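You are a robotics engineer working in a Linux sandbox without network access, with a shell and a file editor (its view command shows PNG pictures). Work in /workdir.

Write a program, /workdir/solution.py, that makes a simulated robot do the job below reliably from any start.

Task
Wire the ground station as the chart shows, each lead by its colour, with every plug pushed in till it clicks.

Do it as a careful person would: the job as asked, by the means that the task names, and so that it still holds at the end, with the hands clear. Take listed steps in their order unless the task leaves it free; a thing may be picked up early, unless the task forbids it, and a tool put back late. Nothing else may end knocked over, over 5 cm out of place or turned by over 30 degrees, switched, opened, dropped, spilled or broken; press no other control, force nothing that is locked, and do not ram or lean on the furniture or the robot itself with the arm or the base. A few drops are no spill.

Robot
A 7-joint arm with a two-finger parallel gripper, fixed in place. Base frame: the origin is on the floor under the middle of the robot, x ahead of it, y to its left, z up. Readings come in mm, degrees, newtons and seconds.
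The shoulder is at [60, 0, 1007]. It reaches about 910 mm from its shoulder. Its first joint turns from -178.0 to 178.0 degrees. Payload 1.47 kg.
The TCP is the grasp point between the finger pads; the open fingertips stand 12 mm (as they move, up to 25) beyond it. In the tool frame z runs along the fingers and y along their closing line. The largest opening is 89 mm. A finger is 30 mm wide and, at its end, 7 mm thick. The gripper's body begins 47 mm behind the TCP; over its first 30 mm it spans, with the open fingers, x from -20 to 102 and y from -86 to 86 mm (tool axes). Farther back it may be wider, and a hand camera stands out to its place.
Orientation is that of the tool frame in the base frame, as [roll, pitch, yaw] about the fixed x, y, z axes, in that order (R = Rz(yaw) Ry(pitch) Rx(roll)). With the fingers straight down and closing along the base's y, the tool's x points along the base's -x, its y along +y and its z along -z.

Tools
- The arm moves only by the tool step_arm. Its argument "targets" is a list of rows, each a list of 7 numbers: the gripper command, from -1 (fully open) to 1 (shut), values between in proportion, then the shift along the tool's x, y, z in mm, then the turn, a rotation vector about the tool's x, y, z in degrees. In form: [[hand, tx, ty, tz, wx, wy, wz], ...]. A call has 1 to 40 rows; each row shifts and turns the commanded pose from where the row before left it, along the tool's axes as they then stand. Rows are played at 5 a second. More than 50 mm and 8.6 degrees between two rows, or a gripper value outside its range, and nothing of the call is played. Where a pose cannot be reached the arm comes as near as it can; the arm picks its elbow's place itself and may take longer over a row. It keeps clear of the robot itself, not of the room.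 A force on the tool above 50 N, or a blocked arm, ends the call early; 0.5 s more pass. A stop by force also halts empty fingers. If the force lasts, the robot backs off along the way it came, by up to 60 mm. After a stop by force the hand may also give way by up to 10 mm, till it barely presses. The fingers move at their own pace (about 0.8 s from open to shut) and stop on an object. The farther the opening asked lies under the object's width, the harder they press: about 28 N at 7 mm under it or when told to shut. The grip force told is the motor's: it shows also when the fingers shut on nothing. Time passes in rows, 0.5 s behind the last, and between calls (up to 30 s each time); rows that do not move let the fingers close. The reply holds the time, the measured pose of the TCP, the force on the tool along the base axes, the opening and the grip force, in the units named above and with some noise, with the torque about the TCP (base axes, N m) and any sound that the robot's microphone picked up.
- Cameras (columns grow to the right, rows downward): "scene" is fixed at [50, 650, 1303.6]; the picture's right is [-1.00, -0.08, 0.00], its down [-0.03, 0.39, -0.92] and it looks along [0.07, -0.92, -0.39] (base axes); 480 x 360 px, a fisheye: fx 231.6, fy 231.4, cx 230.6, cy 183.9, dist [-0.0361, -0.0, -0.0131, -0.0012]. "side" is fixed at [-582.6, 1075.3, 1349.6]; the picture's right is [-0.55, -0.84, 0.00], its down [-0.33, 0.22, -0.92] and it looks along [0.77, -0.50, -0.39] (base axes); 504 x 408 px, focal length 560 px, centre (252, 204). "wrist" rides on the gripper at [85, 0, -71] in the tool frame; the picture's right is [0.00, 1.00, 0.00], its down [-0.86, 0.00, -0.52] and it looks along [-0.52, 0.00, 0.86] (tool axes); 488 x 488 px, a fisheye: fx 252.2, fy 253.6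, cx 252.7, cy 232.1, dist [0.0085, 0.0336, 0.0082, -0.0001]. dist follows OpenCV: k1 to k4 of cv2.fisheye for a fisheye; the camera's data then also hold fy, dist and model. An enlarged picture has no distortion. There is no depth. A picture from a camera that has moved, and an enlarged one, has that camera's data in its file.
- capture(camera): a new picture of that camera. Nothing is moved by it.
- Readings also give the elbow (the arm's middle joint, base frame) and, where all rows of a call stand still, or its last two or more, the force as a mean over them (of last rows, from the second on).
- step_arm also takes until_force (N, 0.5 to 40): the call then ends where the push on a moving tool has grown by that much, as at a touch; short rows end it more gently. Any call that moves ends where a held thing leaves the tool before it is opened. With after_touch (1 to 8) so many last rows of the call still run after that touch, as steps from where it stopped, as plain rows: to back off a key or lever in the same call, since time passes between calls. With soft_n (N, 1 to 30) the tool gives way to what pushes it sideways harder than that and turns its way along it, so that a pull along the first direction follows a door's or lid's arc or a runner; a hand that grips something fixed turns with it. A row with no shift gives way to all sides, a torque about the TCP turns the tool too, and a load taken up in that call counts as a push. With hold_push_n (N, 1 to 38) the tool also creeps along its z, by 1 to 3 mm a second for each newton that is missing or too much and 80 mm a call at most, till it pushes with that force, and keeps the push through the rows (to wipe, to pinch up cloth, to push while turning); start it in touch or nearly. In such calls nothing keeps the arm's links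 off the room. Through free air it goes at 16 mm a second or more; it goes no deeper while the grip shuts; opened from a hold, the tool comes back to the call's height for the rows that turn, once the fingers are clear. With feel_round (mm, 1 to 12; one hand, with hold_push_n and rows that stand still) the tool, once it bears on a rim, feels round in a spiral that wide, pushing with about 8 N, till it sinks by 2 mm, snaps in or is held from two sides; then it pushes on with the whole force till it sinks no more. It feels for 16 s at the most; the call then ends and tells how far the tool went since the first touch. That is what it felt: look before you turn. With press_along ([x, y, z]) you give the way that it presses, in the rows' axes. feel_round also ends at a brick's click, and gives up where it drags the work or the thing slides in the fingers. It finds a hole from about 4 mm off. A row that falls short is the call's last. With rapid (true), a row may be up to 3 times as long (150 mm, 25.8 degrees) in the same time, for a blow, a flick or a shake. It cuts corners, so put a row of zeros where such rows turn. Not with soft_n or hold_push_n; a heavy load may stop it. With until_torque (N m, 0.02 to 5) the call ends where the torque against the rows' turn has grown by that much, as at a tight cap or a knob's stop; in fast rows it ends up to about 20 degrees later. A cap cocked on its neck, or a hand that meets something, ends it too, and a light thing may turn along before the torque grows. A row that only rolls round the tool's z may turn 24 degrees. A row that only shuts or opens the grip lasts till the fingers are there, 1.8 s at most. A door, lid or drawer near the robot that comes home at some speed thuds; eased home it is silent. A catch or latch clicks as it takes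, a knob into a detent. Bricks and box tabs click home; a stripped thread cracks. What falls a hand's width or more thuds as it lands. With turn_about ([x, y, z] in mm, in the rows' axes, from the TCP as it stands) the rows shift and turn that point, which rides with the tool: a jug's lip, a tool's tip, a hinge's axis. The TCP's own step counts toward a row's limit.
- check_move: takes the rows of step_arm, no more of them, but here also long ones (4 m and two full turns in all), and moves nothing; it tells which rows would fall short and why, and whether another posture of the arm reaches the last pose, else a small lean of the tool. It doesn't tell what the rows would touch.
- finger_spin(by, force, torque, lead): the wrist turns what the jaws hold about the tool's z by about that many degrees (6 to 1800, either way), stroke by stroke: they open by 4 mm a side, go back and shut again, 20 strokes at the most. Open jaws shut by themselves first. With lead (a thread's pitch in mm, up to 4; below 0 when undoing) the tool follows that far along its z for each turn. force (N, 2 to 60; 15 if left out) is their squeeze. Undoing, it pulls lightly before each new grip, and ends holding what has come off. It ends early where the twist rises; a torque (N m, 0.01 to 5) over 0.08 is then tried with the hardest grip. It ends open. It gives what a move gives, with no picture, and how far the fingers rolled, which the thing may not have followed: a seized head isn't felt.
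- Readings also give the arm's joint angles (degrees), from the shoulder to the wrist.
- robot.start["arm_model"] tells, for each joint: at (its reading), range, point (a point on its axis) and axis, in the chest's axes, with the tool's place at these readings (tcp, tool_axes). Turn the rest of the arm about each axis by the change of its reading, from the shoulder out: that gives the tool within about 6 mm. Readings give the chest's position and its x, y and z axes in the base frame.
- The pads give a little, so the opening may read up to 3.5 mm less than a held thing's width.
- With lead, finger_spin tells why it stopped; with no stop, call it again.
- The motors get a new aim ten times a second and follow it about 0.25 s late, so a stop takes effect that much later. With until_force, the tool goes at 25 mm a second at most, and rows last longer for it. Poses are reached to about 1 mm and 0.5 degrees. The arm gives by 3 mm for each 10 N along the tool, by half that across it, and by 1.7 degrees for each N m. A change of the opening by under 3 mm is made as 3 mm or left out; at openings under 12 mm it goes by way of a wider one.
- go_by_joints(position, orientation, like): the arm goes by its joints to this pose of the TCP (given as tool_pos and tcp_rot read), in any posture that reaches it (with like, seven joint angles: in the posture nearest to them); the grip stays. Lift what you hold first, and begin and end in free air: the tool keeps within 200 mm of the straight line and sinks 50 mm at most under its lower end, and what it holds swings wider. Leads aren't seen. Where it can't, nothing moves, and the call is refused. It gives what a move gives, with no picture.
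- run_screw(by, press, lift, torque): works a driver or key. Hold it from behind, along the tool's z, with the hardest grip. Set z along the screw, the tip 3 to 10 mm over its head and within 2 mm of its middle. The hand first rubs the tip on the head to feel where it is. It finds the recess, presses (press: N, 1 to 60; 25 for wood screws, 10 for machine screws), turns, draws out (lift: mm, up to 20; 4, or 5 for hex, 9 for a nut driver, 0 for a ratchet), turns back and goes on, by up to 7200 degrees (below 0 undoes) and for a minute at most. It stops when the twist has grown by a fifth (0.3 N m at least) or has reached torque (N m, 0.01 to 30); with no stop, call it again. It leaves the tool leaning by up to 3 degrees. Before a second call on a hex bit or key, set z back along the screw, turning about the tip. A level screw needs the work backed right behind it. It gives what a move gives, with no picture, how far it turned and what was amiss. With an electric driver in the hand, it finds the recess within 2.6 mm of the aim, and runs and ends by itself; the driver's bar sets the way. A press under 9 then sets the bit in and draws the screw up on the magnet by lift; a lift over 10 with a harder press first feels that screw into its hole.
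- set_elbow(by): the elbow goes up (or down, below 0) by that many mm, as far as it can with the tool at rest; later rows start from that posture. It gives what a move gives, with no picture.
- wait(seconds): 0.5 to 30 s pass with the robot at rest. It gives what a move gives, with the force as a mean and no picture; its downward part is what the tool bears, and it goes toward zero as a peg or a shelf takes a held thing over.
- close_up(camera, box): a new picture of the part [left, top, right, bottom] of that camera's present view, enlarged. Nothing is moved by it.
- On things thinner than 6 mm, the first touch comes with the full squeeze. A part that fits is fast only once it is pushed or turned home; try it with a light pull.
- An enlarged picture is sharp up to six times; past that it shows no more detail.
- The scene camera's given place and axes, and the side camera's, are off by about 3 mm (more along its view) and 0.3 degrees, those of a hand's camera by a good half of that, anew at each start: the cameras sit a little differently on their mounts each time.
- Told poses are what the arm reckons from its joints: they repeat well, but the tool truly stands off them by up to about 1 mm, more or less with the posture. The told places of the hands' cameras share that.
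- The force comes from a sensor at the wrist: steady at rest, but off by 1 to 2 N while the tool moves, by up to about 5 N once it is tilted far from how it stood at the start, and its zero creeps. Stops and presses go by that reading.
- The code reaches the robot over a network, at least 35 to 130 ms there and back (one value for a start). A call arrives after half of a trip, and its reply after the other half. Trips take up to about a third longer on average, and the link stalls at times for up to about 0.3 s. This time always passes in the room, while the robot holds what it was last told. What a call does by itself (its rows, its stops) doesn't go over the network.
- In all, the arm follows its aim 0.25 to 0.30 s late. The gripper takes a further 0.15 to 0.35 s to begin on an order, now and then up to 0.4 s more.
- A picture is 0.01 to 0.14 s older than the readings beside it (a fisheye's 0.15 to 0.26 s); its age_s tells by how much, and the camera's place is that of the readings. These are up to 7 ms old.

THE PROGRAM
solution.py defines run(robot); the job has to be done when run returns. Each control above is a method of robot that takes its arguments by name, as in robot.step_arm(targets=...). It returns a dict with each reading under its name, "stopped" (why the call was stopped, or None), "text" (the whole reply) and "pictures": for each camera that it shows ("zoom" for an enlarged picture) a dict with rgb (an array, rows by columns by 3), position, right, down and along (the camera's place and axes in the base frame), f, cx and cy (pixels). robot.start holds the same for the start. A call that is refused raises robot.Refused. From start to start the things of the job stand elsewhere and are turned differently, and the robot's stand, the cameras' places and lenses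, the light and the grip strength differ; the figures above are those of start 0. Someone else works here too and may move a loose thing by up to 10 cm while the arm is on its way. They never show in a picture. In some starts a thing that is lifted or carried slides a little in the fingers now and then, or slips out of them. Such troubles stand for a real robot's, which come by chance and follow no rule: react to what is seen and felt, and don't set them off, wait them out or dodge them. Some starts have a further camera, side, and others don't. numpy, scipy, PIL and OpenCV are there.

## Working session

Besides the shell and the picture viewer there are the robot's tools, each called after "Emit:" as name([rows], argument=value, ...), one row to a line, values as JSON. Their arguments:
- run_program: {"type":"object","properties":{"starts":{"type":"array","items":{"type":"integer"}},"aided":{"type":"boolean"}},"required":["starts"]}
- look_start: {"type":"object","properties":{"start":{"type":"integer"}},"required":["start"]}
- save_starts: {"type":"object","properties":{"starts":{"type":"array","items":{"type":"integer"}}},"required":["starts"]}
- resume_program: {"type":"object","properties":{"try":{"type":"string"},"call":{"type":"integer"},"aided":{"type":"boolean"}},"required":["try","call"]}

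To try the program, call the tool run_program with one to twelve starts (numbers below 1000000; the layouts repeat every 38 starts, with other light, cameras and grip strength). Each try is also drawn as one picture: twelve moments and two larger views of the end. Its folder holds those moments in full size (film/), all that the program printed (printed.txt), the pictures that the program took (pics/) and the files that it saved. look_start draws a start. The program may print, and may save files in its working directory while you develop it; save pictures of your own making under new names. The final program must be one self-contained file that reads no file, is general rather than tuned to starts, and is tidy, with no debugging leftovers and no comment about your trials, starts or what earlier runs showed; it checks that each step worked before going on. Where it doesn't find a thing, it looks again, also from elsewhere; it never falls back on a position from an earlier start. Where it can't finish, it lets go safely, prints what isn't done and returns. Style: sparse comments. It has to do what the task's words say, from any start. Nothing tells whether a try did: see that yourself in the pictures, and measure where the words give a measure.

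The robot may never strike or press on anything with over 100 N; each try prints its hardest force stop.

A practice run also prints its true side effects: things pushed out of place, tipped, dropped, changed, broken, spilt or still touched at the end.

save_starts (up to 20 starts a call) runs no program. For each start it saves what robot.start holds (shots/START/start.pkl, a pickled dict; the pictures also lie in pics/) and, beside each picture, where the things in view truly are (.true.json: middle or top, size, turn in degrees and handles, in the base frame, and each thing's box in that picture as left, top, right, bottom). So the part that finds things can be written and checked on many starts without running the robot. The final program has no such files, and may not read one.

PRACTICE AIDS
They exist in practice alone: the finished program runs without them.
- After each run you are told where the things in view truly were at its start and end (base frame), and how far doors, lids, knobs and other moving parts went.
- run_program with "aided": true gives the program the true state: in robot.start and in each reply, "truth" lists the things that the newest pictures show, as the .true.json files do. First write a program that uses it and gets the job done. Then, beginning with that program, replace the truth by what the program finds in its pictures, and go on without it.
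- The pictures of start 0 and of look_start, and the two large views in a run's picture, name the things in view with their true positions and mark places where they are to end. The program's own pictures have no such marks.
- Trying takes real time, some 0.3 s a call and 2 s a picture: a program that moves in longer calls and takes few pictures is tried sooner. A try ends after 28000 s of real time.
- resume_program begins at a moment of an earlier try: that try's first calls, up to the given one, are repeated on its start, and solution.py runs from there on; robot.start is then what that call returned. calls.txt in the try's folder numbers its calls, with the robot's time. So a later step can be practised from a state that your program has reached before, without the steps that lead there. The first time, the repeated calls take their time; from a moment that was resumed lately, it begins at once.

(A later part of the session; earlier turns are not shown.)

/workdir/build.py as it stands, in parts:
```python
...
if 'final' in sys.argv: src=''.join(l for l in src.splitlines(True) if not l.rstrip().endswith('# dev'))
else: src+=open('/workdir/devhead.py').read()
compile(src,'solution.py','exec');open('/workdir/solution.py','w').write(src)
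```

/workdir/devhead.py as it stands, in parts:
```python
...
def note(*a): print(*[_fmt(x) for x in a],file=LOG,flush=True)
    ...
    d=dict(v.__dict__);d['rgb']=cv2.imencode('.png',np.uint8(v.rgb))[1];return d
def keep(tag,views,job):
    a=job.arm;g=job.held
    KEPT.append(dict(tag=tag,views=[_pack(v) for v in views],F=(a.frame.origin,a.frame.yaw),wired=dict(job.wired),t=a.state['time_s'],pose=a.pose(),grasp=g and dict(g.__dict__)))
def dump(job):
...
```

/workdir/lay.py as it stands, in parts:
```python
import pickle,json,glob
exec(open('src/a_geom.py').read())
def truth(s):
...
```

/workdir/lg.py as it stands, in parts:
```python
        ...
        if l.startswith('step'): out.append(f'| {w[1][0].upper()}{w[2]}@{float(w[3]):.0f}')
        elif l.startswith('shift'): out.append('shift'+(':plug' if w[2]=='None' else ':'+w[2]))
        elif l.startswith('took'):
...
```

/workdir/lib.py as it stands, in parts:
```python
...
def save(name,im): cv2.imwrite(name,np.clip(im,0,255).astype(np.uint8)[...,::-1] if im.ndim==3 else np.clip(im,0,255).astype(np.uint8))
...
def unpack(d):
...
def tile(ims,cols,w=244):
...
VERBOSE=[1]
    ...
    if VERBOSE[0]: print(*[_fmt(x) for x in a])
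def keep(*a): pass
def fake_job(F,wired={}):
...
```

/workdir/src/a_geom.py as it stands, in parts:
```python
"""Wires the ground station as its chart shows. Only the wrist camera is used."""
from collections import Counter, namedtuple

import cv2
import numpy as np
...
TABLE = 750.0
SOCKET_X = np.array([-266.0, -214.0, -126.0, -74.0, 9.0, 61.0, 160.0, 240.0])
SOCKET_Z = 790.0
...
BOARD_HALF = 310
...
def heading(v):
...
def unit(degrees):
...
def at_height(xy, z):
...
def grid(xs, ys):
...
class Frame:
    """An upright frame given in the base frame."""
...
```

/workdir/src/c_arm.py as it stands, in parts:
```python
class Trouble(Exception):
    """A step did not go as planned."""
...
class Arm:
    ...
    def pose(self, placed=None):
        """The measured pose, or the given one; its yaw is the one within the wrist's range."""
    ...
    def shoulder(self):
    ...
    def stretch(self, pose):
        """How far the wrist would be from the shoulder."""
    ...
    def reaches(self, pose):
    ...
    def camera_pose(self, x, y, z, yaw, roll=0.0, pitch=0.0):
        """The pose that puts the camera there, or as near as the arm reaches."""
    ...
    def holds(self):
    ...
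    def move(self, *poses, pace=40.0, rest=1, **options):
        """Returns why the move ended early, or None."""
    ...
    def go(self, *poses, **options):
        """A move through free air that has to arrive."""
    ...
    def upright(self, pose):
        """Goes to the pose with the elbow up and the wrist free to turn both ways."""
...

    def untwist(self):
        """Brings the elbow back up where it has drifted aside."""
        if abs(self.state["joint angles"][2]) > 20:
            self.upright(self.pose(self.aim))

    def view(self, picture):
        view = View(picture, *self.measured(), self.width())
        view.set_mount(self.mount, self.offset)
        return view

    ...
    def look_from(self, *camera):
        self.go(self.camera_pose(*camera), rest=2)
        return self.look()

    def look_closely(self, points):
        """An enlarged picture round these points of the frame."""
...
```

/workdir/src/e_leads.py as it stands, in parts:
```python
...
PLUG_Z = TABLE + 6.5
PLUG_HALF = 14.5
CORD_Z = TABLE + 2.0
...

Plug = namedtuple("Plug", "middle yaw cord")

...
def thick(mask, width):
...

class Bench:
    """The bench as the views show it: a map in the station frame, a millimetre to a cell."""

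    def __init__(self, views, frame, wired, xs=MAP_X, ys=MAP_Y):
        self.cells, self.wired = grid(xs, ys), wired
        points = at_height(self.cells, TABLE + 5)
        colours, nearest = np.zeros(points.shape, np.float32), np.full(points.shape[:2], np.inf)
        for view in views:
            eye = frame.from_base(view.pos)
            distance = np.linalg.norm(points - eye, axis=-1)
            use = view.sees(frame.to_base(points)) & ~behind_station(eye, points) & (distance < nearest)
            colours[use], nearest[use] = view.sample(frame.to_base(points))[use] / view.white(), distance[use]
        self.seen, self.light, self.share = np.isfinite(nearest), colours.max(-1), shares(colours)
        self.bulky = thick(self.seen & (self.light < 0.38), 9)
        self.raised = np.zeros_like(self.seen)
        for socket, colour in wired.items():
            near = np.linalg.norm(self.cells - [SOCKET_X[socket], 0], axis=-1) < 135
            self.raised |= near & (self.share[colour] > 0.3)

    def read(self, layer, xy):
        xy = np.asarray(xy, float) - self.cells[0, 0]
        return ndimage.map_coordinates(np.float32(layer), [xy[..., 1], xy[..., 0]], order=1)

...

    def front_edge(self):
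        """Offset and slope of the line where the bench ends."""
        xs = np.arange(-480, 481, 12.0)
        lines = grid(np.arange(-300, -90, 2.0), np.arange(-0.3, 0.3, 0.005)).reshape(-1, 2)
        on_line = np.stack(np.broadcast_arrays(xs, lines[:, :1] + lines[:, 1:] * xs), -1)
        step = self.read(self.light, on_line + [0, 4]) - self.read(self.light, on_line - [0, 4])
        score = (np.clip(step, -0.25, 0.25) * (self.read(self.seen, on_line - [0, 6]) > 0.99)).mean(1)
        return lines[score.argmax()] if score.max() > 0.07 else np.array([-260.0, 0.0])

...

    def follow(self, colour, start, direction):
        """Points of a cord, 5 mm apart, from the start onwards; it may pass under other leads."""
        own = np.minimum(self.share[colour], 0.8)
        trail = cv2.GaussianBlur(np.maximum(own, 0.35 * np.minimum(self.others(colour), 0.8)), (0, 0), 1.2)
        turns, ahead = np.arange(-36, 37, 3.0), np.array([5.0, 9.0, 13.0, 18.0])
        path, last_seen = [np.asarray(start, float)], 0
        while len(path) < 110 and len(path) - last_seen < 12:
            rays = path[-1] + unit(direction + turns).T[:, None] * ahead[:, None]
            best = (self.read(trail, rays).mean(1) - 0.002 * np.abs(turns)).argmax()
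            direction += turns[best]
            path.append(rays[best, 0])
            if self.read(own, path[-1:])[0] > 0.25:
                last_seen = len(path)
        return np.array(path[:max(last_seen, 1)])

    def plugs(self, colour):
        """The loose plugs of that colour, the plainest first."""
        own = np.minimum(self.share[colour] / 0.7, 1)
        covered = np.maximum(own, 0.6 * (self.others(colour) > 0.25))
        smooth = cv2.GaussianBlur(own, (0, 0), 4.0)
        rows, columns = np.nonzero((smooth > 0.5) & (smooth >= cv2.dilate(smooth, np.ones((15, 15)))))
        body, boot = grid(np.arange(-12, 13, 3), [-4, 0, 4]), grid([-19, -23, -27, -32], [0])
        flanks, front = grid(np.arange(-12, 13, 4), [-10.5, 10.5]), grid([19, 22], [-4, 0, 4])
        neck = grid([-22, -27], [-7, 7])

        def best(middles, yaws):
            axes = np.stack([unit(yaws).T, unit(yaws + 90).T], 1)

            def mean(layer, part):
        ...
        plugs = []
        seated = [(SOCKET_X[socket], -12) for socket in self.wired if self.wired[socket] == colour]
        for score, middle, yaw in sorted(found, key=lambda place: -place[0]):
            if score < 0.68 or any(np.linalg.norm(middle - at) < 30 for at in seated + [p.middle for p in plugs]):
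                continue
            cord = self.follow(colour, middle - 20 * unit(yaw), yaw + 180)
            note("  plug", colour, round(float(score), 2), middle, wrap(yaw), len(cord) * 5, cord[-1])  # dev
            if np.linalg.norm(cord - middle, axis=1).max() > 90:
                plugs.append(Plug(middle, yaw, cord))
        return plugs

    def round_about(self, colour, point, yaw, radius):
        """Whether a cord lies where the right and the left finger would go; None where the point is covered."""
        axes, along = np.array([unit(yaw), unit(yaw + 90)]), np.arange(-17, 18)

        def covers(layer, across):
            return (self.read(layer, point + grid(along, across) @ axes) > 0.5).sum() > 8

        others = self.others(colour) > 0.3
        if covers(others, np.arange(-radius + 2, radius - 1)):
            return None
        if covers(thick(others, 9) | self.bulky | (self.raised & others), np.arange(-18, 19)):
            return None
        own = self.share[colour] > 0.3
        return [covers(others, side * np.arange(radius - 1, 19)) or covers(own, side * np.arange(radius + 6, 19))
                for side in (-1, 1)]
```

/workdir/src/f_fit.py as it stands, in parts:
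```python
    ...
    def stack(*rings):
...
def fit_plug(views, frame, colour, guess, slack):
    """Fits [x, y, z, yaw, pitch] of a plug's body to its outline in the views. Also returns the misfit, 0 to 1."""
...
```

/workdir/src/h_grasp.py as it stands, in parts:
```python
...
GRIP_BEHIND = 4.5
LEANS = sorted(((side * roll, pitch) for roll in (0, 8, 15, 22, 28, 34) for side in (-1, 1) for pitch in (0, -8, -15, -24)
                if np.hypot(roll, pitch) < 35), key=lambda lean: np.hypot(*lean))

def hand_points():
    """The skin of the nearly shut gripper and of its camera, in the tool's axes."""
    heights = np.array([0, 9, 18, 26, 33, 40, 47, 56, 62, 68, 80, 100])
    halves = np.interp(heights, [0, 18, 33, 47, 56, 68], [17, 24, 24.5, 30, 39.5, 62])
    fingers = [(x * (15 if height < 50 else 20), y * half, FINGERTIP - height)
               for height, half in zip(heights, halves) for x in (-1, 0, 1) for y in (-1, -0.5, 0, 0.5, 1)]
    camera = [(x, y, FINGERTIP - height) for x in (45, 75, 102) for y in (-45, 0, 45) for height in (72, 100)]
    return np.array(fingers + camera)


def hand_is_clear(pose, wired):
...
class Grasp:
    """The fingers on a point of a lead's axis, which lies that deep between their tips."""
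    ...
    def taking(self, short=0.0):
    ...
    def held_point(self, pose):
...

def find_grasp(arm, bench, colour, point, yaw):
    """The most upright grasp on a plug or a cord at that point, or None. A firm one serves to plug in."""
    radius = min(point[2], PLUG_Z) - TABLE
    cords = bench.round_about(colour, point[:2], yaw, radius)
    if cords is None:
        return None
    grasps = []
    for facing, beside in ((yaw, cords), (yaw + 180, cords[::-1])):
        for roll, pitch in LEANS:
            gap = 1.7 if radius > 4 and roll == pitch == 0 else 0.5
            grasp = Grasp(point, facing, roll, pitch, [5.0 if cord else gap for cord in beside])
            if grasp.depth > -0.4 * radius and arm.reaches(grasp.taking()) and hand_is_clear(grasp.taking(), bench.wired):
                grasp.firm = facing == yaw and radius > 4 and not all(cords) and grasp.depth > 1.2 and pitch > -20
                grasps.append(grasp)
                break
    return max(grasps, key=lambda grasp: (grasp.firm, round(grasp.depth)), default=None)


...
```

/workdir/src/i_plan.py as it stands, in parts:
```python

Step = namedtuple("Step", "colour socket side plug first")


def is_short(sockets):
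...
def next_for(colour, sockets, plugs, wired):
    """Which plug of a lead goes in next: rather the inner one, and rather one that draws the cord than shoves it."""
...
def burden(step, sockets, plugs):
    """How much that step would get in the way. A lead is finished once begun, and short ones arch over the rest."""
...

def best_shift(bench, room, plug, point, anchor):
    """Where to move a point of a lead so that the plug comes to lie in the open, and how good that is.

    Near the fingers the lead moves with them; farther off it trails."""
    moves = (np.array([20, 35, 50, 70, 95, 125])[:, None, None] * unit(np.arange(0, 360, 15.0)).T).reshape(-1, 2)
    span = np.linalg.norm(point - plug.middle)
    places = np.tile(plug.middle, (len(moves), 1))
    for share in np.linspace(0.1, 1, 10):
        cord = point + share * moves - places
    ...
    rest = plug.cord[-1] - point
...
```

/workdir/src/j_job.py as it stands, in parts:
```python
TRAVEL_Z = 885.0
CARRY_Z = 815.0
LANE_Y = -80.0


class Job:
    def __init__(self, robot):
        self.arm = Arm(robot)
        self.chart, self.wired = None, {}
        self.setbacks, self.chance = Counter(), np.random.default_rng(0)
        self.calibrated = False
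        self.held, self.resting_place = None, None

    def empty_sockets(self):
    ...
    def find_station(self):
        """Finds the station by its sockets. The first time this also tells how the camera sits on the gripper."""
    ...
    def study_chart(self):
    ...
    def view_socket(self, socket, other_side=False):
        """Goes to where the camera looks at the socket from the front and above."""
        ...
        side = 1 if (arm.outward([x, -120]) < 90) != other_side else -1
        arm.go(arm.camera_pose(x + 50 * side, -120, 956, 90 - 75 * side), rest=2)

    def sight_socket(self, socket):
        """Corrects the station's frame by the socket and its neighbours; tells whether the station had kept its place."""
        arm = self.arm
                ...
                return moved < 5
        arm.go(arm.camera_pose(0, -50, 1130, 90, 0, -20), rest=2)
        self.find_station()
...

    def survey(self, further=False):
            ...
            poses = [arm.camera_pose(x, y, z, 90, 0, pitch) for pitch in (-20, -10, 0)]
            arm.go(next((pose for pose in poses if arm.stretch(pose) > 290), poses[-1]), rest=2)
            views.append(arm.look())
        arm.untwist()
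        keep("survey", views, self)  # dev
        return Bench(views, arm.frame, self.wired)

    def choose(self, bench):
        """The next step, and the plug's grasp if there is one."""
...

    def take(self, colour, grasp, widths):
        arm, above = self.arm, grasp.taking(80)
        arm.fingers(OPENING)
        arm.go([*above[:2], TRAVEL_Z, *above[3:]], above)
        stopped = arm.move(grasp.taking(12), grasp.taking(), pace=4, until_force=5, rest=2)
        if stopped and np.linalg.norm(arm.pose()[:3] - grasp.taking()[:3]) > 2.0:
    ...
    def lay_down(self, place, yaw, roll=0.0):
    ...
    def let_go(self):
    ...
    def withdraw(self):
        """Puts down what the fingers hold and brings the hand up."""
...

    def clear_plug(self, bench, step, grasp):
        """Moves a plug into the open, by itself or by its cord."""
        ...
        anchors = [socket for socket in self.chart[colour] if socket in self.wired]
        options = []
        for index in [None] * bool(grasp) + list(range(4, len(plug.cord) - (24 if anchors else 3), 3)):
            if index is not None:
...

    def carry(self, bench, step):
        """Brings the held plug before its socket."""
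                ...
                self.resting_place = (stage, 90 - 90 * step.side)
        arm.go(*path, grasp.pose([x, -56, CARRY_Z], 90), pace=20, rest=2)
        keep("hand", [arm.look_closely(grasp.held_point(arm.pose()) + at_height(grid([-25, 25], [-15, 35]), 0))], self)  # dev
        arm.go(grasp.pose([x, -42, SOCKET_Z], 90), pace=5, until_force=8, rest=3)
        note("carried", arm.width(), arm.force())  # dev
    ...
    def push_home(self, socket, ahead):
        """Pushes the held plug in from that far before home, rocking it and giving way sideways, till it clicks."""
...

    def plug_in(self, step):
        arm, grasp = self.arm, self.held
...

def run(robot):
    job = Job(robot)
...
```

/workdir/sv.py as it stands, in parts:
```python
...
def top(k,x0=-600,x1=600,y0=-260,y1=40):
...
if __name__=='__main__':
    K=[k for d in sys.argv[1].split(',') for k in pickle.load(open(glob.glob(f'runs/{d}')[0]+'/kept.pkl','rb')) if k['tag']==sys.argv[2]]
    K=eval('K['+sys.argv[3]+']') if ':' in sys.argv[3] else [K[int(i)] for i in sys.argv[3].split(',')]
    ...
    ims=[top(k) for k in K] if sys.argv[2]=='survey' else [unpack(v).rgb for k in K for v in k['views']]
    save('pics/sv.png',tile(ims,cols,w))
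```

```bash
cd /workdir && rm -rf src_old && cp -r src src_old && python3 - <<'EOF'
import re
def sub(f,a,b):
    s=open(f).read();assert s.count(a)==1,(f,a,s.count(a));open(f,'w').write(s.replace(a,b))
def between(f,a,b,new):
    s=open(f).read();i=s.index(a);j=s.index(b,i) if b else len(s);open(f,'w').write(s[:i]+new+s[j:])

# arm
between('src/c_arm.py','    def untwist(self):','    def view(self',
'''    def travel(self, pose):
        """Takes the empty hand to a pose above the bench; a long way is gone by the joints, high over the units."""
        here = self.pose(self.aim)
        if np.linalg.norm((pose[:3] - here[:3])[:2]) > 200 or abs(self.state["joint angles"][2]) > 25:
            if here[2] > 930 or not self.move([*here[:2], 935, *here[3:]]):
                self.upright([*pose[:2], max(pose[2], 935), *pose[3:]])
        self.go(pose, rest=2)

''')
sub('src/c_arm.py','''        self.go(self.camera_pose(*camera), rest=2)
''','''        self.travel(self.camera_pose(*camera))
''')

# bench
f='src/e_leads.py'
sub(f,'Plug = namedtuple("Plug", "middle yaw cord")','Plug = namedtuple("Plug", "middle yaw cord seen")')
between(f,'        self.raised = np.zeros_like','    def read(self',
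'''        self.raised = np.zeros_like(self.seen)
        for socket, colour in wired.items():
            near = np.linalg.norm(self.cells - [SOCKET_X[socket], 0], axis=-1) < 135
            self.raised |= near & (self.share[colour] > 0.3)

''')
between(f,'    def front_edge(self):','    def follow(self',
'''    def within_edge(self):
        """How far each place lies inside the bench's front edge."""
        xs = np.arange(-480, 481, 12.0)
        lines = grid(np.arange(-300, -90, 2.0), np.arange(-0.3, 0.3, 0.005)).reshape(-1, 2)
        on_line = np.stack(np.broadcast_arrays(xs, lines[:, :1] + lines[:, 1:] * xs), -1)
        step = self.read(self.light, on_line + [0, 4]) - self.read(self.light, on_line - [0, 4])
        score = (np.clip(step, -0.25, 0.25) * (self.read(self.seen, on_line - [0, 6]) > 0.99)).mean(1)
        offset, slope = lines[score.argmax()] if score.max() > 0.07 else (-260.0, 0.0)
        note("  edge", offset, slope * 100, score.max())  # dev
        return self.cells[..., 1] - offset - slope * self.cells[..., 0]

''')
sub(f,'''        own = np.minimum(self.share[colour] / 0.7, 1)
        covered = np.maximum(own, 0.6 * (self.others(colour) > 0.25))
        smooth = cv2.GaussianBlur(own, (0, 0), 4.0)
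''','''        own = np.minimum(self.share[colour] / 0.7, 1)
        covered = np.maximum(own, 0.6 * (self.others(colour) > 0.25))
        smooth = cv2.GaussianBlur(own, (0, 0), 4.0) * (clearance(thick(own > 0.4, 27)) > 8)
''')
sub(f,'plugs.append(Plug(middle, yaw, cord))','plugs.append(Plug(middle, yaw, cord, True))')
sub(f,'''class Bench:''','''def clearance(mask):
    """How far each cell lies outside the mask; below zero inside it."""
    outer, inner = (np.minimum(cv2.distanceTransform(np.uint8(part), cv2.DIST_L2, 5), 200) for part in (~mask, mask))
    return outer - inner


class Bench:''')
between(f,'    def round_about(self',None,
'''    def cord_end(self, colour, socket):
        """Where the unseen plug of a half wired lead should be, as a list of one or none."""
        cord = max((self.follow(colour, [SOCKET_X[socket] + x, -35], -90) for x in (-16, -8, 0, 8, 16)), key=len)
        if len(cord) < 9:
            return []
        yaw = heading(cord[-1] - cord[-4])
        return [Plug(cord[-1] + 20 * unit(yaw), yaw, cord[::-1], False)]

    def round_about(self, colour, point, yaw, radius):
        """Whether a cord lies where the right and the left finger would go; None where they cannot go at all."""
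        axes = np.array([unit(yaw), unit(yaw + 90)])

        def covers(layer, across, behind=17):
            return (self.read(layer, point + grid(np.arange(-behind, 18), across) @ axes) > 0.5).sum() > 8

        others, own = self.others(colour) > 0.3, self.share[colour] > 0.3
        if covers(others, np.arange(-radius + 2, radius - 1), 7 if radius > 4 else 17):
            return None
        if covers(thick(others, 9) | self.bulky | (self.raised & others), np.arange(-18, 19)):
            return None
        return [covers(others, side * np.arange(radius - 1, 19)) or covers(own, side * np.arange(radius + 6, 19))
                for side in (-1, 1)]
''')

# grasps
f='src/h_grasp.py'
between(f,'LEANS = ','def hand_points',
'''LEANS = sorted(((roll, pitch) for roll in (0, -8, 8, -15, 15, -22, 22) for pitch in (0, -8, -15, -24)),
               key=lambda lean: np.hypot(*lean))


''')
between(f,'def find_grasp(',None,
'''def find_grasp(arm, wired, point, yaw, cords):
    """The most upright grasp on a plug or a cord at that point, or None. A firm one serves to plug in."""
    if cords is None:
        return None
    on_plug, grasps = point[2] > CORD_Z, []
    for facing, beside in ((yaw, cords), (yaw + 180, cords[::-1])):
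        for roll, pitch in LEANS:
            gap = 1.7 if on_plug and roll == pitch == 0 else 0.5
            grasp = Grasp(point, facing, roll, pitch, [5.0 if cord else gap for cord in beside])
            if grasp.depth > -0.8 and arm.reaches(grasp.taking()) and hand_is_clear(grasp.taking(), wired):
                grasp.firm = facing == yaw and on_plug and not all(cords) and grasp.depth > 1.2 and pitch > -20
                grasps.append(grasp)
                break
    return max(grasps, key=lambda grasp: (grasp.firm, round(grasp.depth)), default=None)


def grasp_plug(arm, bench, colour, middle, yaw):
    point = middle - GRIP_BEHIND * unit(yaw)
    cords = bench.round_about(colour, point, yaw, PLUG_Z - TABLE)
    return find_grasp(arm, bench.wired, at_height(point, PLUG_Z), yaw, cords)


def grasp_cord(arm, bench, colour, point, yaw):
    if bench.read(bench.share[colour], [point])[0] < 0.3:
        return None
    cords = bench.round_about(colour, point, yaw, CORD_Z - TABLE)
    return find_grasp(arm, bench.wired, at_height(point, CORD_Z), yaw, cords)
''')
f='src/i_plan.py'
between(f,'def best_shift(',None,
'''def from_board(points):
    return np.hypot(np.maximum(np.abs(points[..., 0]) - BOARD_HALF, 0), np.minimum(points[..., 1], 0))


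def lasting_room(points, colour, chart):
    """How well a plug will lie at these points, given the panels and the loops of the short leads that go in before."""
    room = np.interp(from_board(points), [0, 31, 50, 72], [-50, -4, 10, AMPLE])
    for left, right in (SOCKET_X[sockets] for sockets in chart.values() if is_short(sockets)):
        if not is_short(chart[colour]):
            x, y = np.moveaxis(points, -1, 0)
            room = np.minimum(room, np.maximum.reduce([left - 5 - x, x - right - 5, -125 - y]))
    return room


def chain_of(plug):
    """The lead as a chain of equal links, from that plug's face onwards."""
    points = np.vstack([plug.middle + PLUG_HALF * unit(plug.yaw), plug.cord])
    run = np.concatenate([[0], np.cumsum(np.linalg.norm(np.diff(points, axis=0), axis=1))])
    return np.stack([np.interp(np.linspace(0, run[-1], round(run[-1] / LINK) + 1), run, line) for line in points.T], 1)


def trail(chain, drag, stiffness, moves, turns, steps=6):
    """Where a chain comes to lie for each move and turn of its first point: it slides and bends as little as it can."""
    links = np.tile(np.diff(chain @ [1, 1j]), (len(moves), 1))
    count, step = links.shape[1], (moves @ [1, 1j])[:, None] / steps
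    load = np.cumsum(drag[:0:-1])[::-1]
    bends = np.eye(count) - np.eye(count, k=-1)
    for _ in range(steps if count else 0):
        sliding = (links[:, :, None] * links.conj()[:, None]).real * np.minimum.outer(load, load)
        pull = -load * (1j * links * step.conj()).real
        pull[:, 0] += stiffness[0] * np.radians(turns) / steps
        swing = np.linalg.solve(sliding + bends.T @ (stiffness[:-1, None] * bends), pull[..., None])
        links = links * np.exp(1j * swing[..., 0])
    points = np.cumsum(np.hstack([step * steps, links]), 1)
    return chain[0] + np.stack([points.real, points.imag], -1)


def dragged(chain, held, moves, turns, anchored):
    """Where a whole lead comes to lie when it is moved by its point of that number."""
    drag, stiffness = np.ones(len(chain)), np.full(len(chain), 1e6)
    drag[:3], drag[-3:] = 8.0, 1e3 if anchored else 8.0
    stiffness[:3] = stiffness[-3:] = stiffness[max(held - 1, 0):held + 2] = 3e7
    before, after = (trail(chain[part], drag[part], stiffness[part], moves, turns)
                     for part in (slice(held, None, -1), slice(held, None)))
    return np.concatenate([before[:, :0:-1], after], 1)


class Shifter:
    """Works out how to move a lead so that the plug of a step comes to lie in the open and nothing nears the edge."""

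    def __init__(self, arm, bench, chart, step, plugs):
        self.arm, self.bench, self.step, self.plugs = arm, bench, step, plugs
        self.chain, self.edge = chain_of(step.plug), bench.within_edge()
        solid = bench.bulky & (self.edge > 8) & (from_board(bench.cells) > 8)
        wired = [bench.share[colour] > 0.3 for colour in set(bench.wired.values()) - {step.colour}]
        self.solid, self.barred = clearance(solid), clearance(np.any([solid, *wired], 0))
        self.free = clearance(solid | (bench.others(step.colour) > 0.3))
        reach = 690 - np.linalg.norm(bench.cells - arm.shoulder()[:2], axis=-1)
        self.site = np.minimum.reduce([self.edge - 6, reach, lasting_room(bench.cells, step.colour, chart)])
        moves = np.array([20, 40, 60, 85, 115, 150])[:, None, None] * unit(np.arange(0, 360, 20.0)).T
        self.moves, self.turns = np.repeat(moves.reshape(-1, 2), 5, 0), np.tile([-44.0, -20.0, 0.0, 20.0, 44.0], moves.size // 2)

    def grasps(self):
        """Yields the grasps that there are on the lead, each with its plug if it is on one."""
        arm, bench, colour, chain = self.arm, self.bench, self.step.colour, self.chain
        found = [(grasp_plug(arm, bench, colour, *plug[:2]), plug) for plug in self.plugs[colour] if plug.seen]
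        for i in range(4, len(chain) - (4 if self.step.first else 9), 2):
            found.append((grasp_cord(arm, bench, colour, chain[i], heading(chain[i - 1] - chain[i + 1])), None))
        for grasp, plug in found:
            if grasp and bench.read(self.edge, [grasp.point[:2]])[0] > 5:
                if np.linalg.norm(chain - grasp.point[:2], axis=1).min() < LINK:
                    yield grasp, plug

    def worth(self, chains):
        """How good it would be to have the lead lie like each of these chains."""
        read, step = self.bench.read, self.step

        def lack(values, wanted):
            return np.maximum(wanted - values.min(1), 0)

        plug, loose = chains[:, :3], chains if step.first else chains[:, :-3]
        score = np.minimum(read(self.site, plug), read(self.free, plug)).min(1)
        score -= 0.06 * np.linalg.norm(plug[:, 1] - [SOCKET_X[step.socket], LANE_Y], axis=1)
        score -= 0.5 * np.maximum(60 - from_board(chains[:, 3:12]), 0).mean(1)
        score -= 2 * lack(read(self.edge, plug), 25) + lack(read(self.edge, chains), 12)
        score -= lack(from_board(loose), 8) + lack(read(self.solid, loose), 14)
        if step.first:
            far = chains[:, -3:]
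            score -= 2 * lack(read(self.edge, far), 25) + 0.1 * lack(read(self.site, far), 10)
        else:
            score -= 6 * np.linalg.norm(chains[:, -1] - self.chain[-1], axis=1)
        for other in (other for colour in self.plugs if colour != step.colour for other in self.plugs[colour]):
            score -= 0.5 * lack(np.linalg.norm(chains - other.middle, axis=-1), 24)
        links = np.diff(chains @ [1, 1j], axis=1)
        return score - np.maximum(np.abs(np.angle(links[:, 1:] / links[:, :-1], deg=True)).max(1) - 28, 0)

    def best_move(self, grasp):
        """The best move with this grasp that the hand can make: its score, its place and the tool's yaw there."""
        arm, read, point = self.arm, self.bench.read, grasp.point[:2]
        held = np.linalg.norm(self.chain - point, axis=1).argmin()
        chains = dragged(self.chain, held, self.moves, self.turns, not self.step.first)
        ways = point + self.moves[:, None] * np.linspace(0.3, 1, 8)[:, None]
        scores = (self.worth(chains) - 0.03 * np.linalg.norm(self.moves, axis=1) - 0.04 * np.abs(self.turns)
                  - 1.5 * np.maximum(20 - read(self.barred, ways).min(1), 0)
                  - 0.5 * np.maximum(16 - read(self.free, ways[:, -1]), 0))
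        options = [(-np.inf, None, None)]
        for i in np.argsort(-scores)[:200]:
            place, yaw = point + self.moves[i], grasp.yaw + self.turns[i]
            poses = [grasp.pose(at_height(point + share * self.moves[i], TABLE + 30), grasp.yaw + share * self.turns[i],
                                (1 - share) * grasp.roll) for share in (0.25, 0.5, 0.75)]
            poses.append(grasp.pose(at_height(place, grasp.point[2]), yaw))
            if all(arm.reaches(pose) and hand_is_clear(pose, self.bench.wired) for pose in poses):
                later = find_grasp(arm, self.bench.wired, at_height(chains[i, 1], PLUG_Z),
                                   heading(chains[i, 0] - chains[i, 2]), [False, False])
                options.append((scores[i] - 0.01 * LINK * held + 8 * bool(later and later.firm), place, yaw))
                self.foreseen[id(place)] = chains[i], place  # dev
                if len(options) > 12:
                    break
        return max(options, key=lambda option: option[0])
''')
sub(f,'''Step = namedtuple("Step", "colour socket side plug first")
''','''LANE_Y = -80.0
LINK = 15.0
AMPLE = 28.0

Step = namedtuple("Step", "colour socket side plug first")
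''')
sub(f,'''        self.arm, self.bench, self.step, self.plugs = arm, bench, step, plugs
''','''        self.arm, self.bench, self.step, self.plugs = arm, bench, step, plugs
        self.foreseen = {}  # dev
''')

f='src/j_job.py'
sub(f,'LANE_Y = -80.0\n','')
sub(f,'''        self.calibrated = False
        self.held, self.resting_place = None, None
''','''        self.calibrated, self.doubtful = False, None
        self.held, self.resting_place = None, None
''')
sub(f,'arm.go(arm.camera_pose(x + 50 * side, -120, 956, 90 - 75 * side), rest=2)','arm.travel(arm.camera_pose(x + 50 * side, -120, 956, 90 - 75 * side))')
sub(f,'arm.go(arm.camera_pose(0, -50, 1130, 90, 0, -20), rest=2)','arm.travel(arm.camera_pose(0, -50, 1130, 90, 0, -20))')
sub(f,'arm.go(next((pose for pose in poses if arm.stretch(pose) > 290), poses[-1]), rest=2)','arm.travel(next((pose for pose in poses if arm.stretch(pose) > 290), poses[-1]))')
sub(f,'        arm.untwist()\n','')
between(f,'    def choose(self','    def take(self',
'''    def loose_plugs(self, bench):
        plugs = {}
        for colour, sockets in self.chart.items():
            taken = [socket for socket in sockets if socket in self.wired]
            found = bench.plugs(colour)[:2 - len(taken)] if len(taken) < 2 else []
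            plugs[colour] = bench.cord_end(colour, taken[0]) if len(taken) == 1 and not found else found
        return plugs

    def choose(self, bench, plugs):
        """The next step, and its plug's grasp; None in place of that where the plug has to be moved first."""
        options, loops_to_come = [], any(plugs[colour] and is_short(self.chart[colour]) for colour in plugs)
        for colour in (colour for colour in plugs if plugs[colour]):
            sockets = self.chart[colour]
            step = next_for(colour, sockets, plugs[colour], self.wired)
            grasp = grasp_plug(self.arm, bench, colour, *step.plug[:2]) if step.plug.seen else None
            effort = 0.0 if grasp and grasp.firm else 0.7 if grasp else 1.2
            cost = burden(step, sockets, plugs) + effort + 4.0 * (self.setbacks[colour] // 5)
            if loops_to_come and step.first and not is_short(sockets) and self.setbacks[colour] < 3:
                if lasting_room(chain_of(step.plug)[:3], colour, self.chart).min() < 6:
                    cost, grasp = effort - 5.5, None
            note("  option", colour, step.socket, round(cost, 1), grasp and (grasp.firm, grasp.roll, grasp.pitch, round(grasp.depth, 1)))  # dev
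            options.append((cost, step, grasp if grasp and grasp.firm else None))
        if not options:
            raise Trouble("no loose plug is in sight")
        return min(options, key=lambda option: option[0])[1:]

    def examine(self, colour, plug, facing):
        """Looks closely at a plug from above, and returns its grasp or None."""
        arm = self.arm
        arm.travel(arm.camera_pose(*(plug.middle - 10 * unit(facing)), TRAVEL_Z + 71, facing))
        view = arm.look_closely(at_height(plug.middle + grid([-45, 45], [-45, 45]), PLUG_Z))
        fit, misfit = fit_plug([view], arm.frame, colour, [*plug.middle, PLUG_Z, plug.yaw, 0], [10, 10, 0.3, 10, 0.5])
        note("fit", colour, fit, round(misfit, 2))  # dev
        keep("examine", [view], self)  # dev
        if misfit > 0.25:
            raise Trouble(f"the {colour} plug is not where it was seen")
        near = Bench([view], arm.frame, self.wired, *(fit[:2, None].round() + np.arange(-45.0, 46.0)))
        return grasp_plug(arm, near, colour, fit[:2], fit[3])

''')
sub(f,'''        arm.go([*above[:2], TRAVEL_Z, *above[3:]], above)
''','''        arm.travel(np.array([*above[:2], max(above[2], TRAVEL_Z), *above[3:]]))
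        arm.go(above)
''')
between(f,'    def clear_plug(self','    def carry(self',
'''    def clear_plug(self, bench, plugs, step):
        """Moves a plug into the open, by itself or by another part of its lead."""
        colour, shifter, options = step.colour, Shifter(self.arm, bench, self.chart, step, plugs), []
        for grasp, plug in shifter.grasps():
            score, place, yaw = shifter.best_move(grasp)
            doubt = self.chance.uniform(0, 3 * self.setbacks[colour]) + 2 * max(1 - grasp.depth, 0) + 3 * (plug is None)
            options += [(score - doubt, grasp, plug, place, yaw)] * (place is not None)
        if not options:
            raise Trouble(f"there is no getting at the {colour} lead")
        score, grasp, plug, place, yaw = max(options, key=lambda option: option[0])
        note("shift", colour, "plug" if plug else "cord", round(score, 1), grasp.point, place, yaw - grasp.yaw, shifter.worth(shifter.chain[None]))  # dev
        keep("foreseen", [], self, chain=shifter.foreseen[id(place)][0], before=shifter.chain, point=grasp.point, place=place)  # dev
        if plug:
            planned, grasp = grasp, self.examine(colour, plug, grasp.yaw)
            if not grasp:
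                raise Trouble(f"there is no getting at the {colour} plug")
            yaw += 180 * round((grasp.yaw - planned.yaw) / 180)
        self.take(colour, grasp, (1.5, 19))
        self.arm.go(grasp.taking(25), pace=10)
        self.lay_down(place, yaw)

''')
sub(f,'def carry(self, bench, step):','def carry(self, step):')
between(f,'        arm.go(*path, grasp.pose([x, -56','        arm.go(grasp.pose([x, -42',
'''        arm.go(*path, grasp.pose([x, -56, CARRY_Z], 90), pace=20, until_force=12)
''')
between(f,'    def plug_in(self','def run(robot)',
'''    def plug_in(self, colour, socket, gap=15.0):
        """Pushes the held plug home and lets go. One that neither clicks nor holds is drawn back."""
        arm, grasp, self.doubtful = self.arm, self.held, (colour, socket)
        if not self.push_home(socket, -gap):
            point = grasp.held_point(arm.pose())
            held_back = arm.move(grasp.pose([point[0], -45, point[2]], 90), pace=3, until_force=15)
            if not (held_back and arm.holds() and point[1] > -PLUG_HALF - GRIP_BEHIND - 3):
                arm.go(grasp.pose([point[0], -50, CARRY_Z], 90), pace=10)
                raise Trouble(f"the {colour} plug did not click into socket {socket + 1}")
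        self.wired[socket], self.doubtful, self.setbacks[colour] = colour, None, 0
        self.let_go()

    def next_step(self, further):
        bench = self.survey(further)
        plugs = self.loose_plugs(bench)
        step, grasp = self.choose(bench, plugs)
        note("step", step.colour, step.socket, self.arm.state["time_s"], self.arm.state["joint angles"])  # dev
        self.setbacks[step.colour] += 1
        if grasp and self.setbacks[step.colour] % 5:
            if not self.sight_socket(step.socket):
                raise Trouble("the station has moved")
            grasp = self.examine(step.colour, step.plug, grasp.yaw)
            if grasp and grasp.firm:
                self.take(step.colour, grasp, (11.5, 15.5))
                self.carry(step)
                self.plug_in(step.colour, step.socket)
                return
        self.clear_plug(bench, plugs, step)

    def check(self, colour, socket):
        """Tells whether a plug that has clicked is still home. One that sticks halfway is pushed in again."""
        arm, middle = self.arm, np.array([SOCKET_X[socket], -PLUG_HALF, SOCKET_Z])
        self.view_socket(socket)
        view = arm.look_closely(middle + at_height(grid([-35, 35], [-45, 15]), 0))
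        fit, misfit = fit_plug([view], arm.frame, colour, [*middle, 90, 0], [10, 10, 0.1, 1, 0.2])
        note("check", socket, fit - [*middle, 90, 0], round(misfit, 2))  # dev
        keep("inspect", [view], self)  # dev
        there, gap = misfit < 0.25 and abs(fit[0] - middle[0]) < 5, middle[1] - fit[1]
        if there and gap < 4.5 and socket in self.wired:
            return True
        self.wired.pop(socket, None)
        if there:
            grasp = Grasp(middle - [0, GRIP_BEHIND + gap, 0], 90, 0, 0, [SOCKET_Z - TABLE - 4.8] * 2)
            self.take(colour, grasp, (11.5, 15.5))
            grasp.point, self.resting_place = at_height(grasp.point[:2], PLUG_Z), ([middle[0], LANE_Y], 90)
            self.plug_in(colour, socket, gap)
        return False

    def work(self):
        self.find_station()
        self.study_chart()
        troubles = 0
        for _ in range(45):
            try:
                doubtful, self.doubtful = self.doubtful, None
                if doubtful:
                    self.check(*doubtful)
                if self.empty_sockets():
                    self.next_step(troubles % 3 == 2)
                elif all(self.check(colour, socket) for socket, colour in sorted(self.wired.items())):
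                    return
                troubles = 0
            except Trouble as trouble:
                print(trouble)
                note("TROUBLE", trouble)  # dev
                self.withdraw()
                troubles += 1
                if troubles > 11:
                    break
        raise Trouble("giving up")


''')
sub('devhead.py','def keep(tag,views,job):','def keep(tag,views,job,**more):')
sub('devhead.py','grasp=g and dict(g.__dict__))','grasp=g and dict(g.__dict__),**more)')
sub('lib.py','def keep(*a)','def keep(*a,**k)')
sub('lg.py',"out.append('shift'+(':plug' if w[2]=='None' else ':'+w[2]))","out.append('shift:'+w[2]+'>'+re.findall(r'\\[.*?\\]',l)[1].replace(' ','').replace('.0',''))")
EOF
python3 build.py && cat > pl.py <<'EOF'
# pl.py run:idx,... plan offline on kept surveys and draw
import sys
from lib import *
from sv import top
VERBOSE[0]=0
ims=[]
for spec in sys.argv[1:]:
    d,ii=spec.split(':')
    K=[k for k in pickle.load(open(glob.glob(f'runs/{d}')[0]+'/kept.pkl','rb')) if k['tag']=='survey']
    for i in map(int,ii.split(',')):
        k=K[i];F=Frame(*k['F']);j=fake_job(F,k['wired']);t0=time.time()
        b=Bench([unpack(v) for v in k['views']],F,j.wired);plugs=j.loose_plugs(b);step,grasp=j.choose(b,plugs);t1=time.time()
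        im=top(k);f=lambda p:np.int32((np.atleast_2d(p)-[-600,39])*[1,-1])
        txt=f'{spec} {i} {step.colour} {step.socket}'
        if not grasp:
            S=Shifter(j.arm,b,j.chart,step,plugs);O=[]
            for g,p in S.grasps():
                sc,pl,yaw=S.best_move(g)
                if pl is not None: O.append((sc-2*max(1-g.depth,0)-3*(p is None),g,p,pl,yaw))
            if O:
                sc,g,p,pl,yaw=max(O,key=lambda o:o[0]);cv2.polylines(im,[f(S.foreseen[id(pl)][0])],False,(255,0,255),2)
                cv2.arrowedLine(im,tuple(f(g.point[:2])[0].tolist()),tuple(f(pl)[0].tolist()),(0,0,0),2)
                txt+=f' {sc:.0f} from {S.worth(S.chain[None])[0]:.0f} turn {yaw-g.yaw:.0f} lean {g.roll},{g.pitch} n{len(O)}'
            else: txt+=' NONE'
        print(txt,f'{t1-t0:.1f} {time.time()-t1:.1f}s');cv2.putText(im,txt,(100,290),0,0.8,(255,255,255),2);ims.append(im)
save('pics/sv.png',tile(ims,2,760))
EOF
python3 pl.py 015_start55:0,7,10,11 015_start28:0,6,12 015_start38:0,2 015_start43:0,2 015_start56:0,4,8 015_start21:0,3
```

```text
015_start55:0,7,10,11 0 blue 3 -36 from -49 turn 44 lean 8,-8 n1 2.5 1.4s
015_start55:0,7,10,11 7 blue 3 -33 from -41 turn 44 lean 8,-8 n1 2.1 1.3s
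015_start55:0,7,10,11 10 blue 3 -15 from -61 turn 44 lean 0,0 n7 2.3 3.8s
015_start55:0,7,10,11 11 blue 3 -2 from -77 turn 44 lean 0,0 n7 2.1 2.2s
015_start28:0,6,12 0 yellow 4 30 from -43 turn 0 lean 0,0 n9 2.3 1.8s
015_start28:0,6,12 6 yellow 4 25 from -48 turn 20 lean 0,0 n6 2.1 1.6s
015_start28:0,6,12 12 yellow 4 24 from -45 turn 0 lean -22,0 n4 1.9 1.3s
015_start38:0,2 0 red 2 2.3 0.4s
015_start38:0,2 2 green 5 11 from -56 turn 44 lean 0,0 n2 1.6 0.8s
015_start43:0,2 0 blue 3 20 from -19 turn -20 lean 0,0 n15 2.1 2.7s
015_start43:0,2 2 green 6 2.3 0.4s
015_start56:0,4,8 0 yellow 4 28 from -49 turn -44 lean 0,0 n11 1.9 1.9s
015_start56:0,4,8 4 yellow 4 28 from -49 turn -44 lean 0,0 n8 1.9 1.6s
015_start56:0,4,8 8 blue 7 1.8 0.3s
015_start21:0,3 0 yellow 4 30 from -53 turn 20 lean 0,0 n11 2.4 1.5s
015_start21:0,3 3 green 6 25 from 7 turn -20 lean 0,0 n1 1.9 0.7s
```

View /workdir/pics/sv.png

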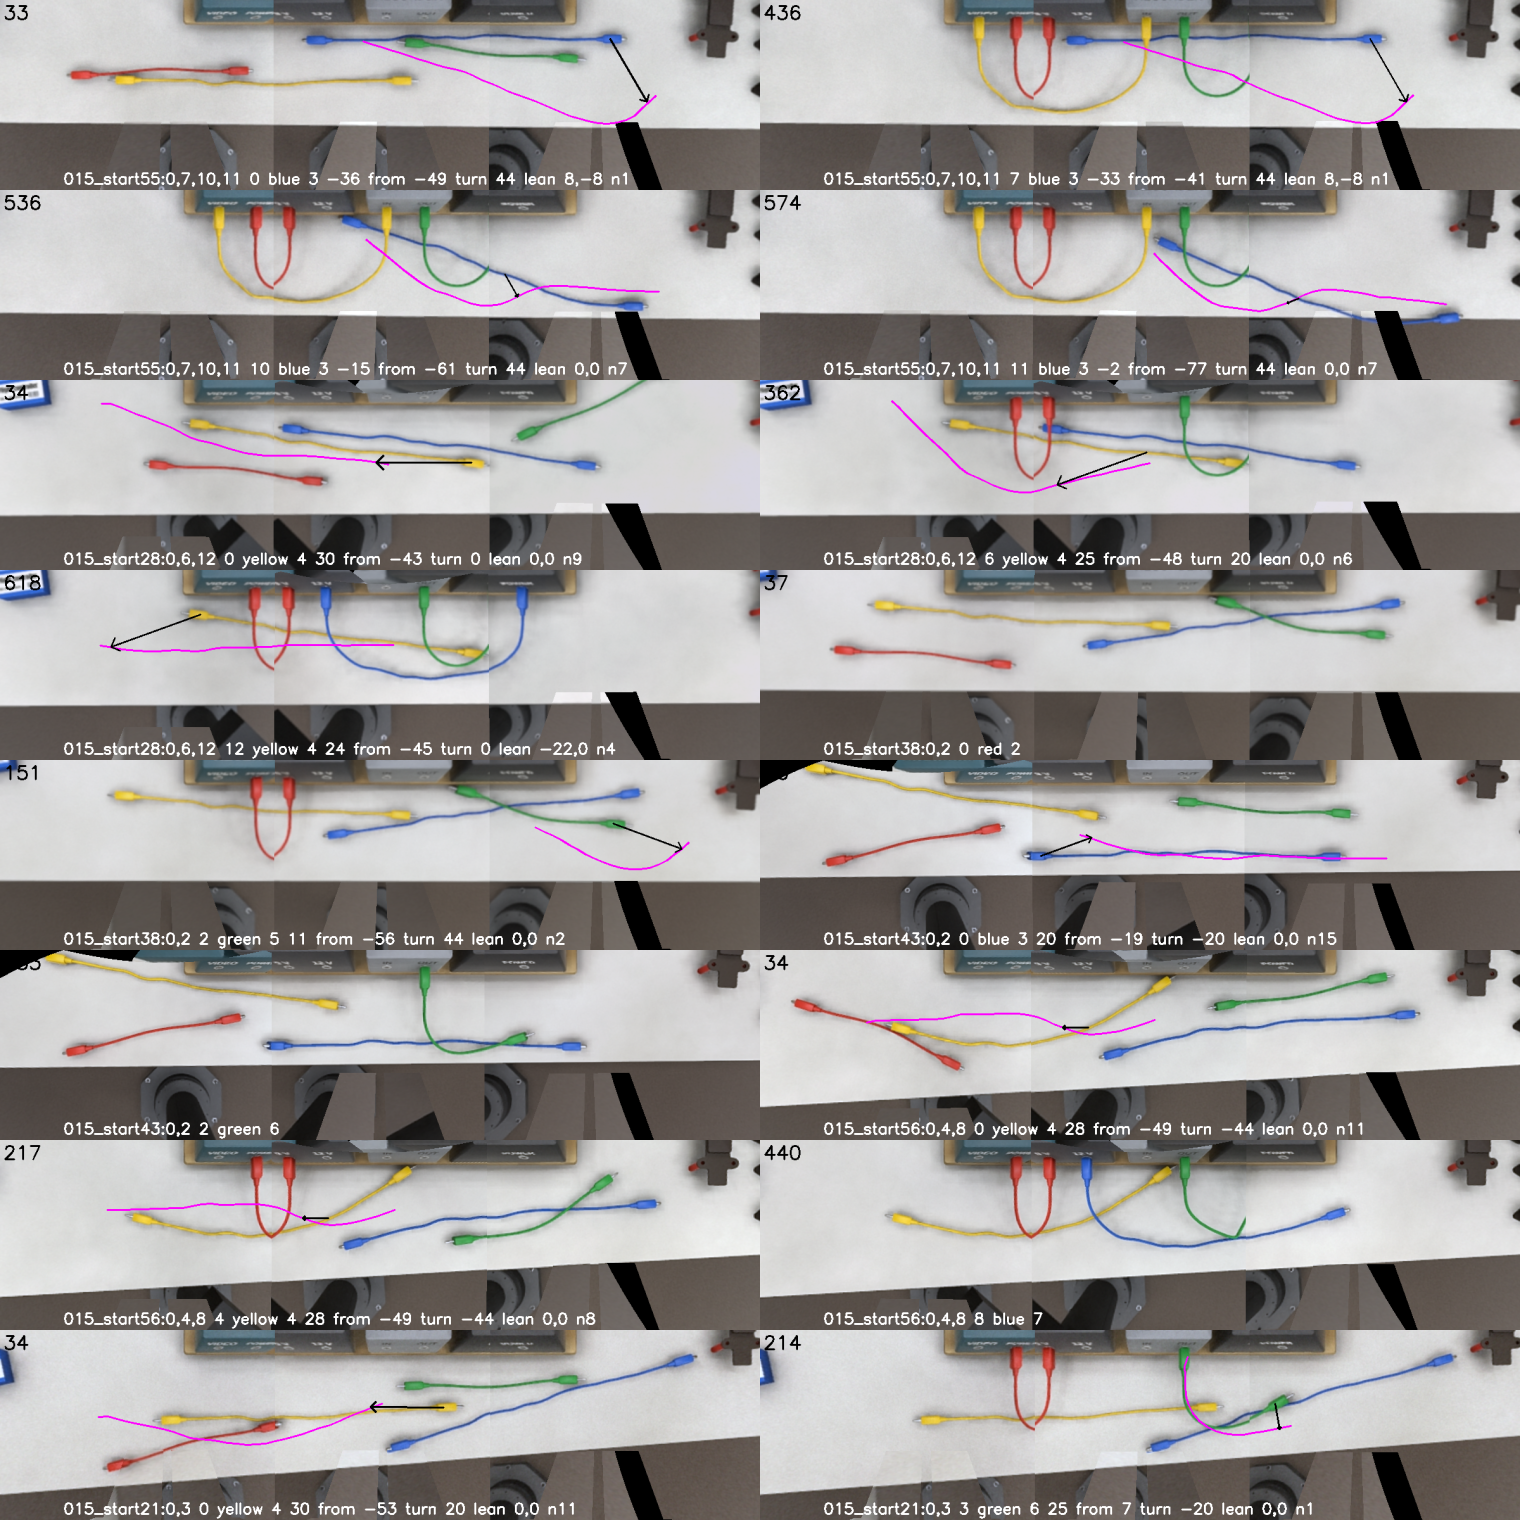

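```bash
cd /workdir && cat > ed.py <<'EOF'
def sub(f,a,b):
    f='/workdir/'+f;s=open(f).read();assert s.count(a)==1,(f,a,s.count(a));open(f,'w').write(s.replace(a,b))
def between(f,a,b,new):
    f='/workdir/'+f;s=open(f).read();i=s.index(a);j=s.index(b,i) if b else len(s);open(f,'w').write(s[:i]+new+s[j:])
EOF
python3 - <<'EOF'
from ed import *
f='src/i_plan.py'
sub(f,'''Step = namedtuple("Step", "colour socket side plug first")
''','''Step = namedtuple("Step", "colour socket side plug first")
Shift = namedtuple("Shift", "score colour grasp plug place yaw")
''')
sub(f,'''        for other in (other for colour in self.plugs if colour != step.colour for other in self.plugs[colour]):
            score -= 0.5 * lack(np.linalg.norm(chains - other.middle, axis=-1), 24)
''','''        swept = np.concatenate([self.chain + share * (chains - self.chain) for share in (0.25, 0.5, 0.75)], 1)
        for other in (other for colour in self.plugs if colour != step.colour for other in self.plugs[colour]):
            score -= 0.5 * lack(np.linalg.norm(chains - other.middle, axis=-1), 24)
            score -= 0.5 * lack(np.linalg.norm(swept - other.middle, axis=-1), 16)
''')
sub(f,'2 * lack(read(self.edge, plug), 25) + lack(read(self.edge, chains), 12)','2 * lack(read(self.edge, plug), 25) + 0.7 * lack(read(self.edge, chains), 22)')
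sub(f,'''    def best_move(self, grasp):
        """The best move with this grasp that the hand can make: its score, its place and the tool's yaw there."""''','''    def shifts(self, grasp, plug):
        """The best moves with this grasp that the hand can make."""''')
between(f,'        options = [(-np.inf, None, None)]','        for i in np.argsort','''        scores -= 0.01 * LINK * held + 2 * max(1 - grasp.depth, 0) + 3 * (plug is None)
        shifts = []
''')
between(f,'                options.append((scores[i]',None,'''                score = scores[i] + 8 * bool(later and later.firm)
                shifts.append(Shift(score, self.step.colour, grasp, plug, place, yaw))
                FORESEEN[id(place)] = chains[i], self.chain, place  # dev
                if len(shifts) > 11:
                    break
        return shifts

    def best_shift(self, chance, whim):
        """The best shift or None. With some whim, a shift that has failed is not chosen for ever."""
        best = [max(shifts, key=lambda shift: shift.score) for shifts in starmap(self.shifts, self.grasps()) if shifts]
        return max(best, key=lambda shift: shift.score + chance.uniform(0, whim), default=None)
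''')
sub(f,'        self.foreseen = {}  # dev\n','')
sub('src/a_geom.py','from collections import Counter, namedtuple\n','from collections import Counter, namedtuple\nfrom itertools import starmap\n')
open('devhead.py','a').write('FORESEEN={}\n');open('lib.py','a').write('FORESEEN={}\n')
f='src/j_job.py'
sub(f,'''        options, loops_to_come = [], any(plugs[colour] and is_short(self.chart[colour]) for colour in plugs)
''','''        options = []
''')
between(f,'            if loops_to_come and','            note("  option"','')
sub(f,'''    def examine(self''','''    def plan_shift(self, bench, plugs, step):
        shifter = Shifter(self.arm, bench, self.chart, step, plugs)
        return shifter.best_shift(self.chance, 3 * self.setbacks[step.colour])

    def early_shift(self, bench, plugs):
        """A shift that frees a long lead's plug before the short leads shut it in, or None."""
        for colour, sockets in self.chart.items():
            if plugs[colour] and not is_short(sockets) and self.setbacks[colour] < 2:
                step = next_for(colour, sockets, plugs[colour], self.wired)
                if step.first and lasting_room(chain_of(step.plug)[:3], colour, self.chart).min() < 6:
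                    shift = self.plan_shift(bench, plugs, step)
                    if shift and shift.score > 0:
                        return shift
        return None

    def examine(self''')
between(f,'    def clear_plug(self','    def carry(self','''    def move_lead(self, shift):
        _, colour, grasp, plug, place, yaw = shift
        note("shift", colour, "plug" if plug else "cord", round(shift.score, 1), grasp.point, place, yaw - grasp.yaw)  # dev
        keep("foreseen", [], self, chain=FORESEEN[id(place)][0], before=FORESEEN[id(place)][1], point=grasp.point, place=place, colour=colour, turn=yaw - grasp.yaw)  # dev
        if plug:
            grasp = self.examine(colour, plug, grasp.yaw)
            if not grasp:
                raise Trouble(f"there is no getting at the {colour} plug")
            yaw += 180 * round((grasp.yaw - shift.grasp.yaw) / 180)
        self.take(colour, grasp, (1.5, 19))
        self.arm.go(grasp.taking(25), pace=10)
        self.lay_down(place, yaw)

''')
between(f,'        self.setbacks[step.colour] += 1','    def check(self','''        shift = self.early_shift(bench, plugs) if step.first and is_short(self.chart[step.colour]) else None
        self.setbacks[(shift or step).colour] += 1
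        if not shift and grasp and self.setbacks[step.colour] % 5:
            if not self.sight_socket(step.socket):
                raise Trouble("the station has moved")
            grasp = self.examine(step.colour, step.plug, grasp.yaw)
            if grasp and grasp.firm:
                self.take(step.colour, grasp, (11.5, 15.5))
                self.carry(step)
                self.plug_in(step.colour, step.socket)
                return
        shift = shift or self.plan_shift(bench, plugs, step)
        if not shift:
            self.setbacks[step.colour] += 2
            raise Trouble(f"there is no getting at the {step.colour} lead")
        self.move_lead(shift)

''')
between('pl.py',"        if not grasp:","        print(txt",'''        sh=j.early_shift(b,plugs) if step.first and is_short(j.chart[step.colour]) else None
        if sh or not grasp:
            sh=sh or j.plan_shift(b,plugs,step)
            if sh:
                g=sh.grasp;cv2.polylines(im,[f(FORESEEN[id(sh.place)][0])],False,(255,0,255),2)
                cv2.arrowedLine(im,tuple(f(g.point[:2])[0].tolist()),tuple(f(sh.place)[0].tolist()),(0,0,0),2)
                txt+=f' {sh.colour} {sh.score:.0f} turn {sh.yaw-g.yaw:.0f} lean {g.roll},{g.pitch}'
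            else: txt+=' NONE'
''')
sub('pl.py',"txt=f'{spec} {i}","txt=f'{d[-7:]} {i}")
sub('lg.py',"out.append('shift:'+w[2]","out.append('shift'+w[1][0].upper()+':'+w[2]")
EOF
python3 build.py && python3 pl.py 015_start55:0,5,10 015_start28:0 015_start43:0 015_start56:0 015_start21:0
```

```text
start55 0 red 2 2.7 1.1s
start55 5 yellow 4 2.3 0.4s
start55 10 blue 3 blue -17 turn 44 lean 0,0 2.1 2.5s
start28 0 red 2 yellow 30 turn 0 lean 0,0 2.3 2.4s
start43 0 green 5 yellow 27 turn 0 lean 22,0 2.3 1.9s
start56 0 red 2 yellow 28 turn -44 lean 0,0 2.3 2.1s
start21 0 red 2 yellow 30 turn -20 lean 0,0 2.2 1.7s
```

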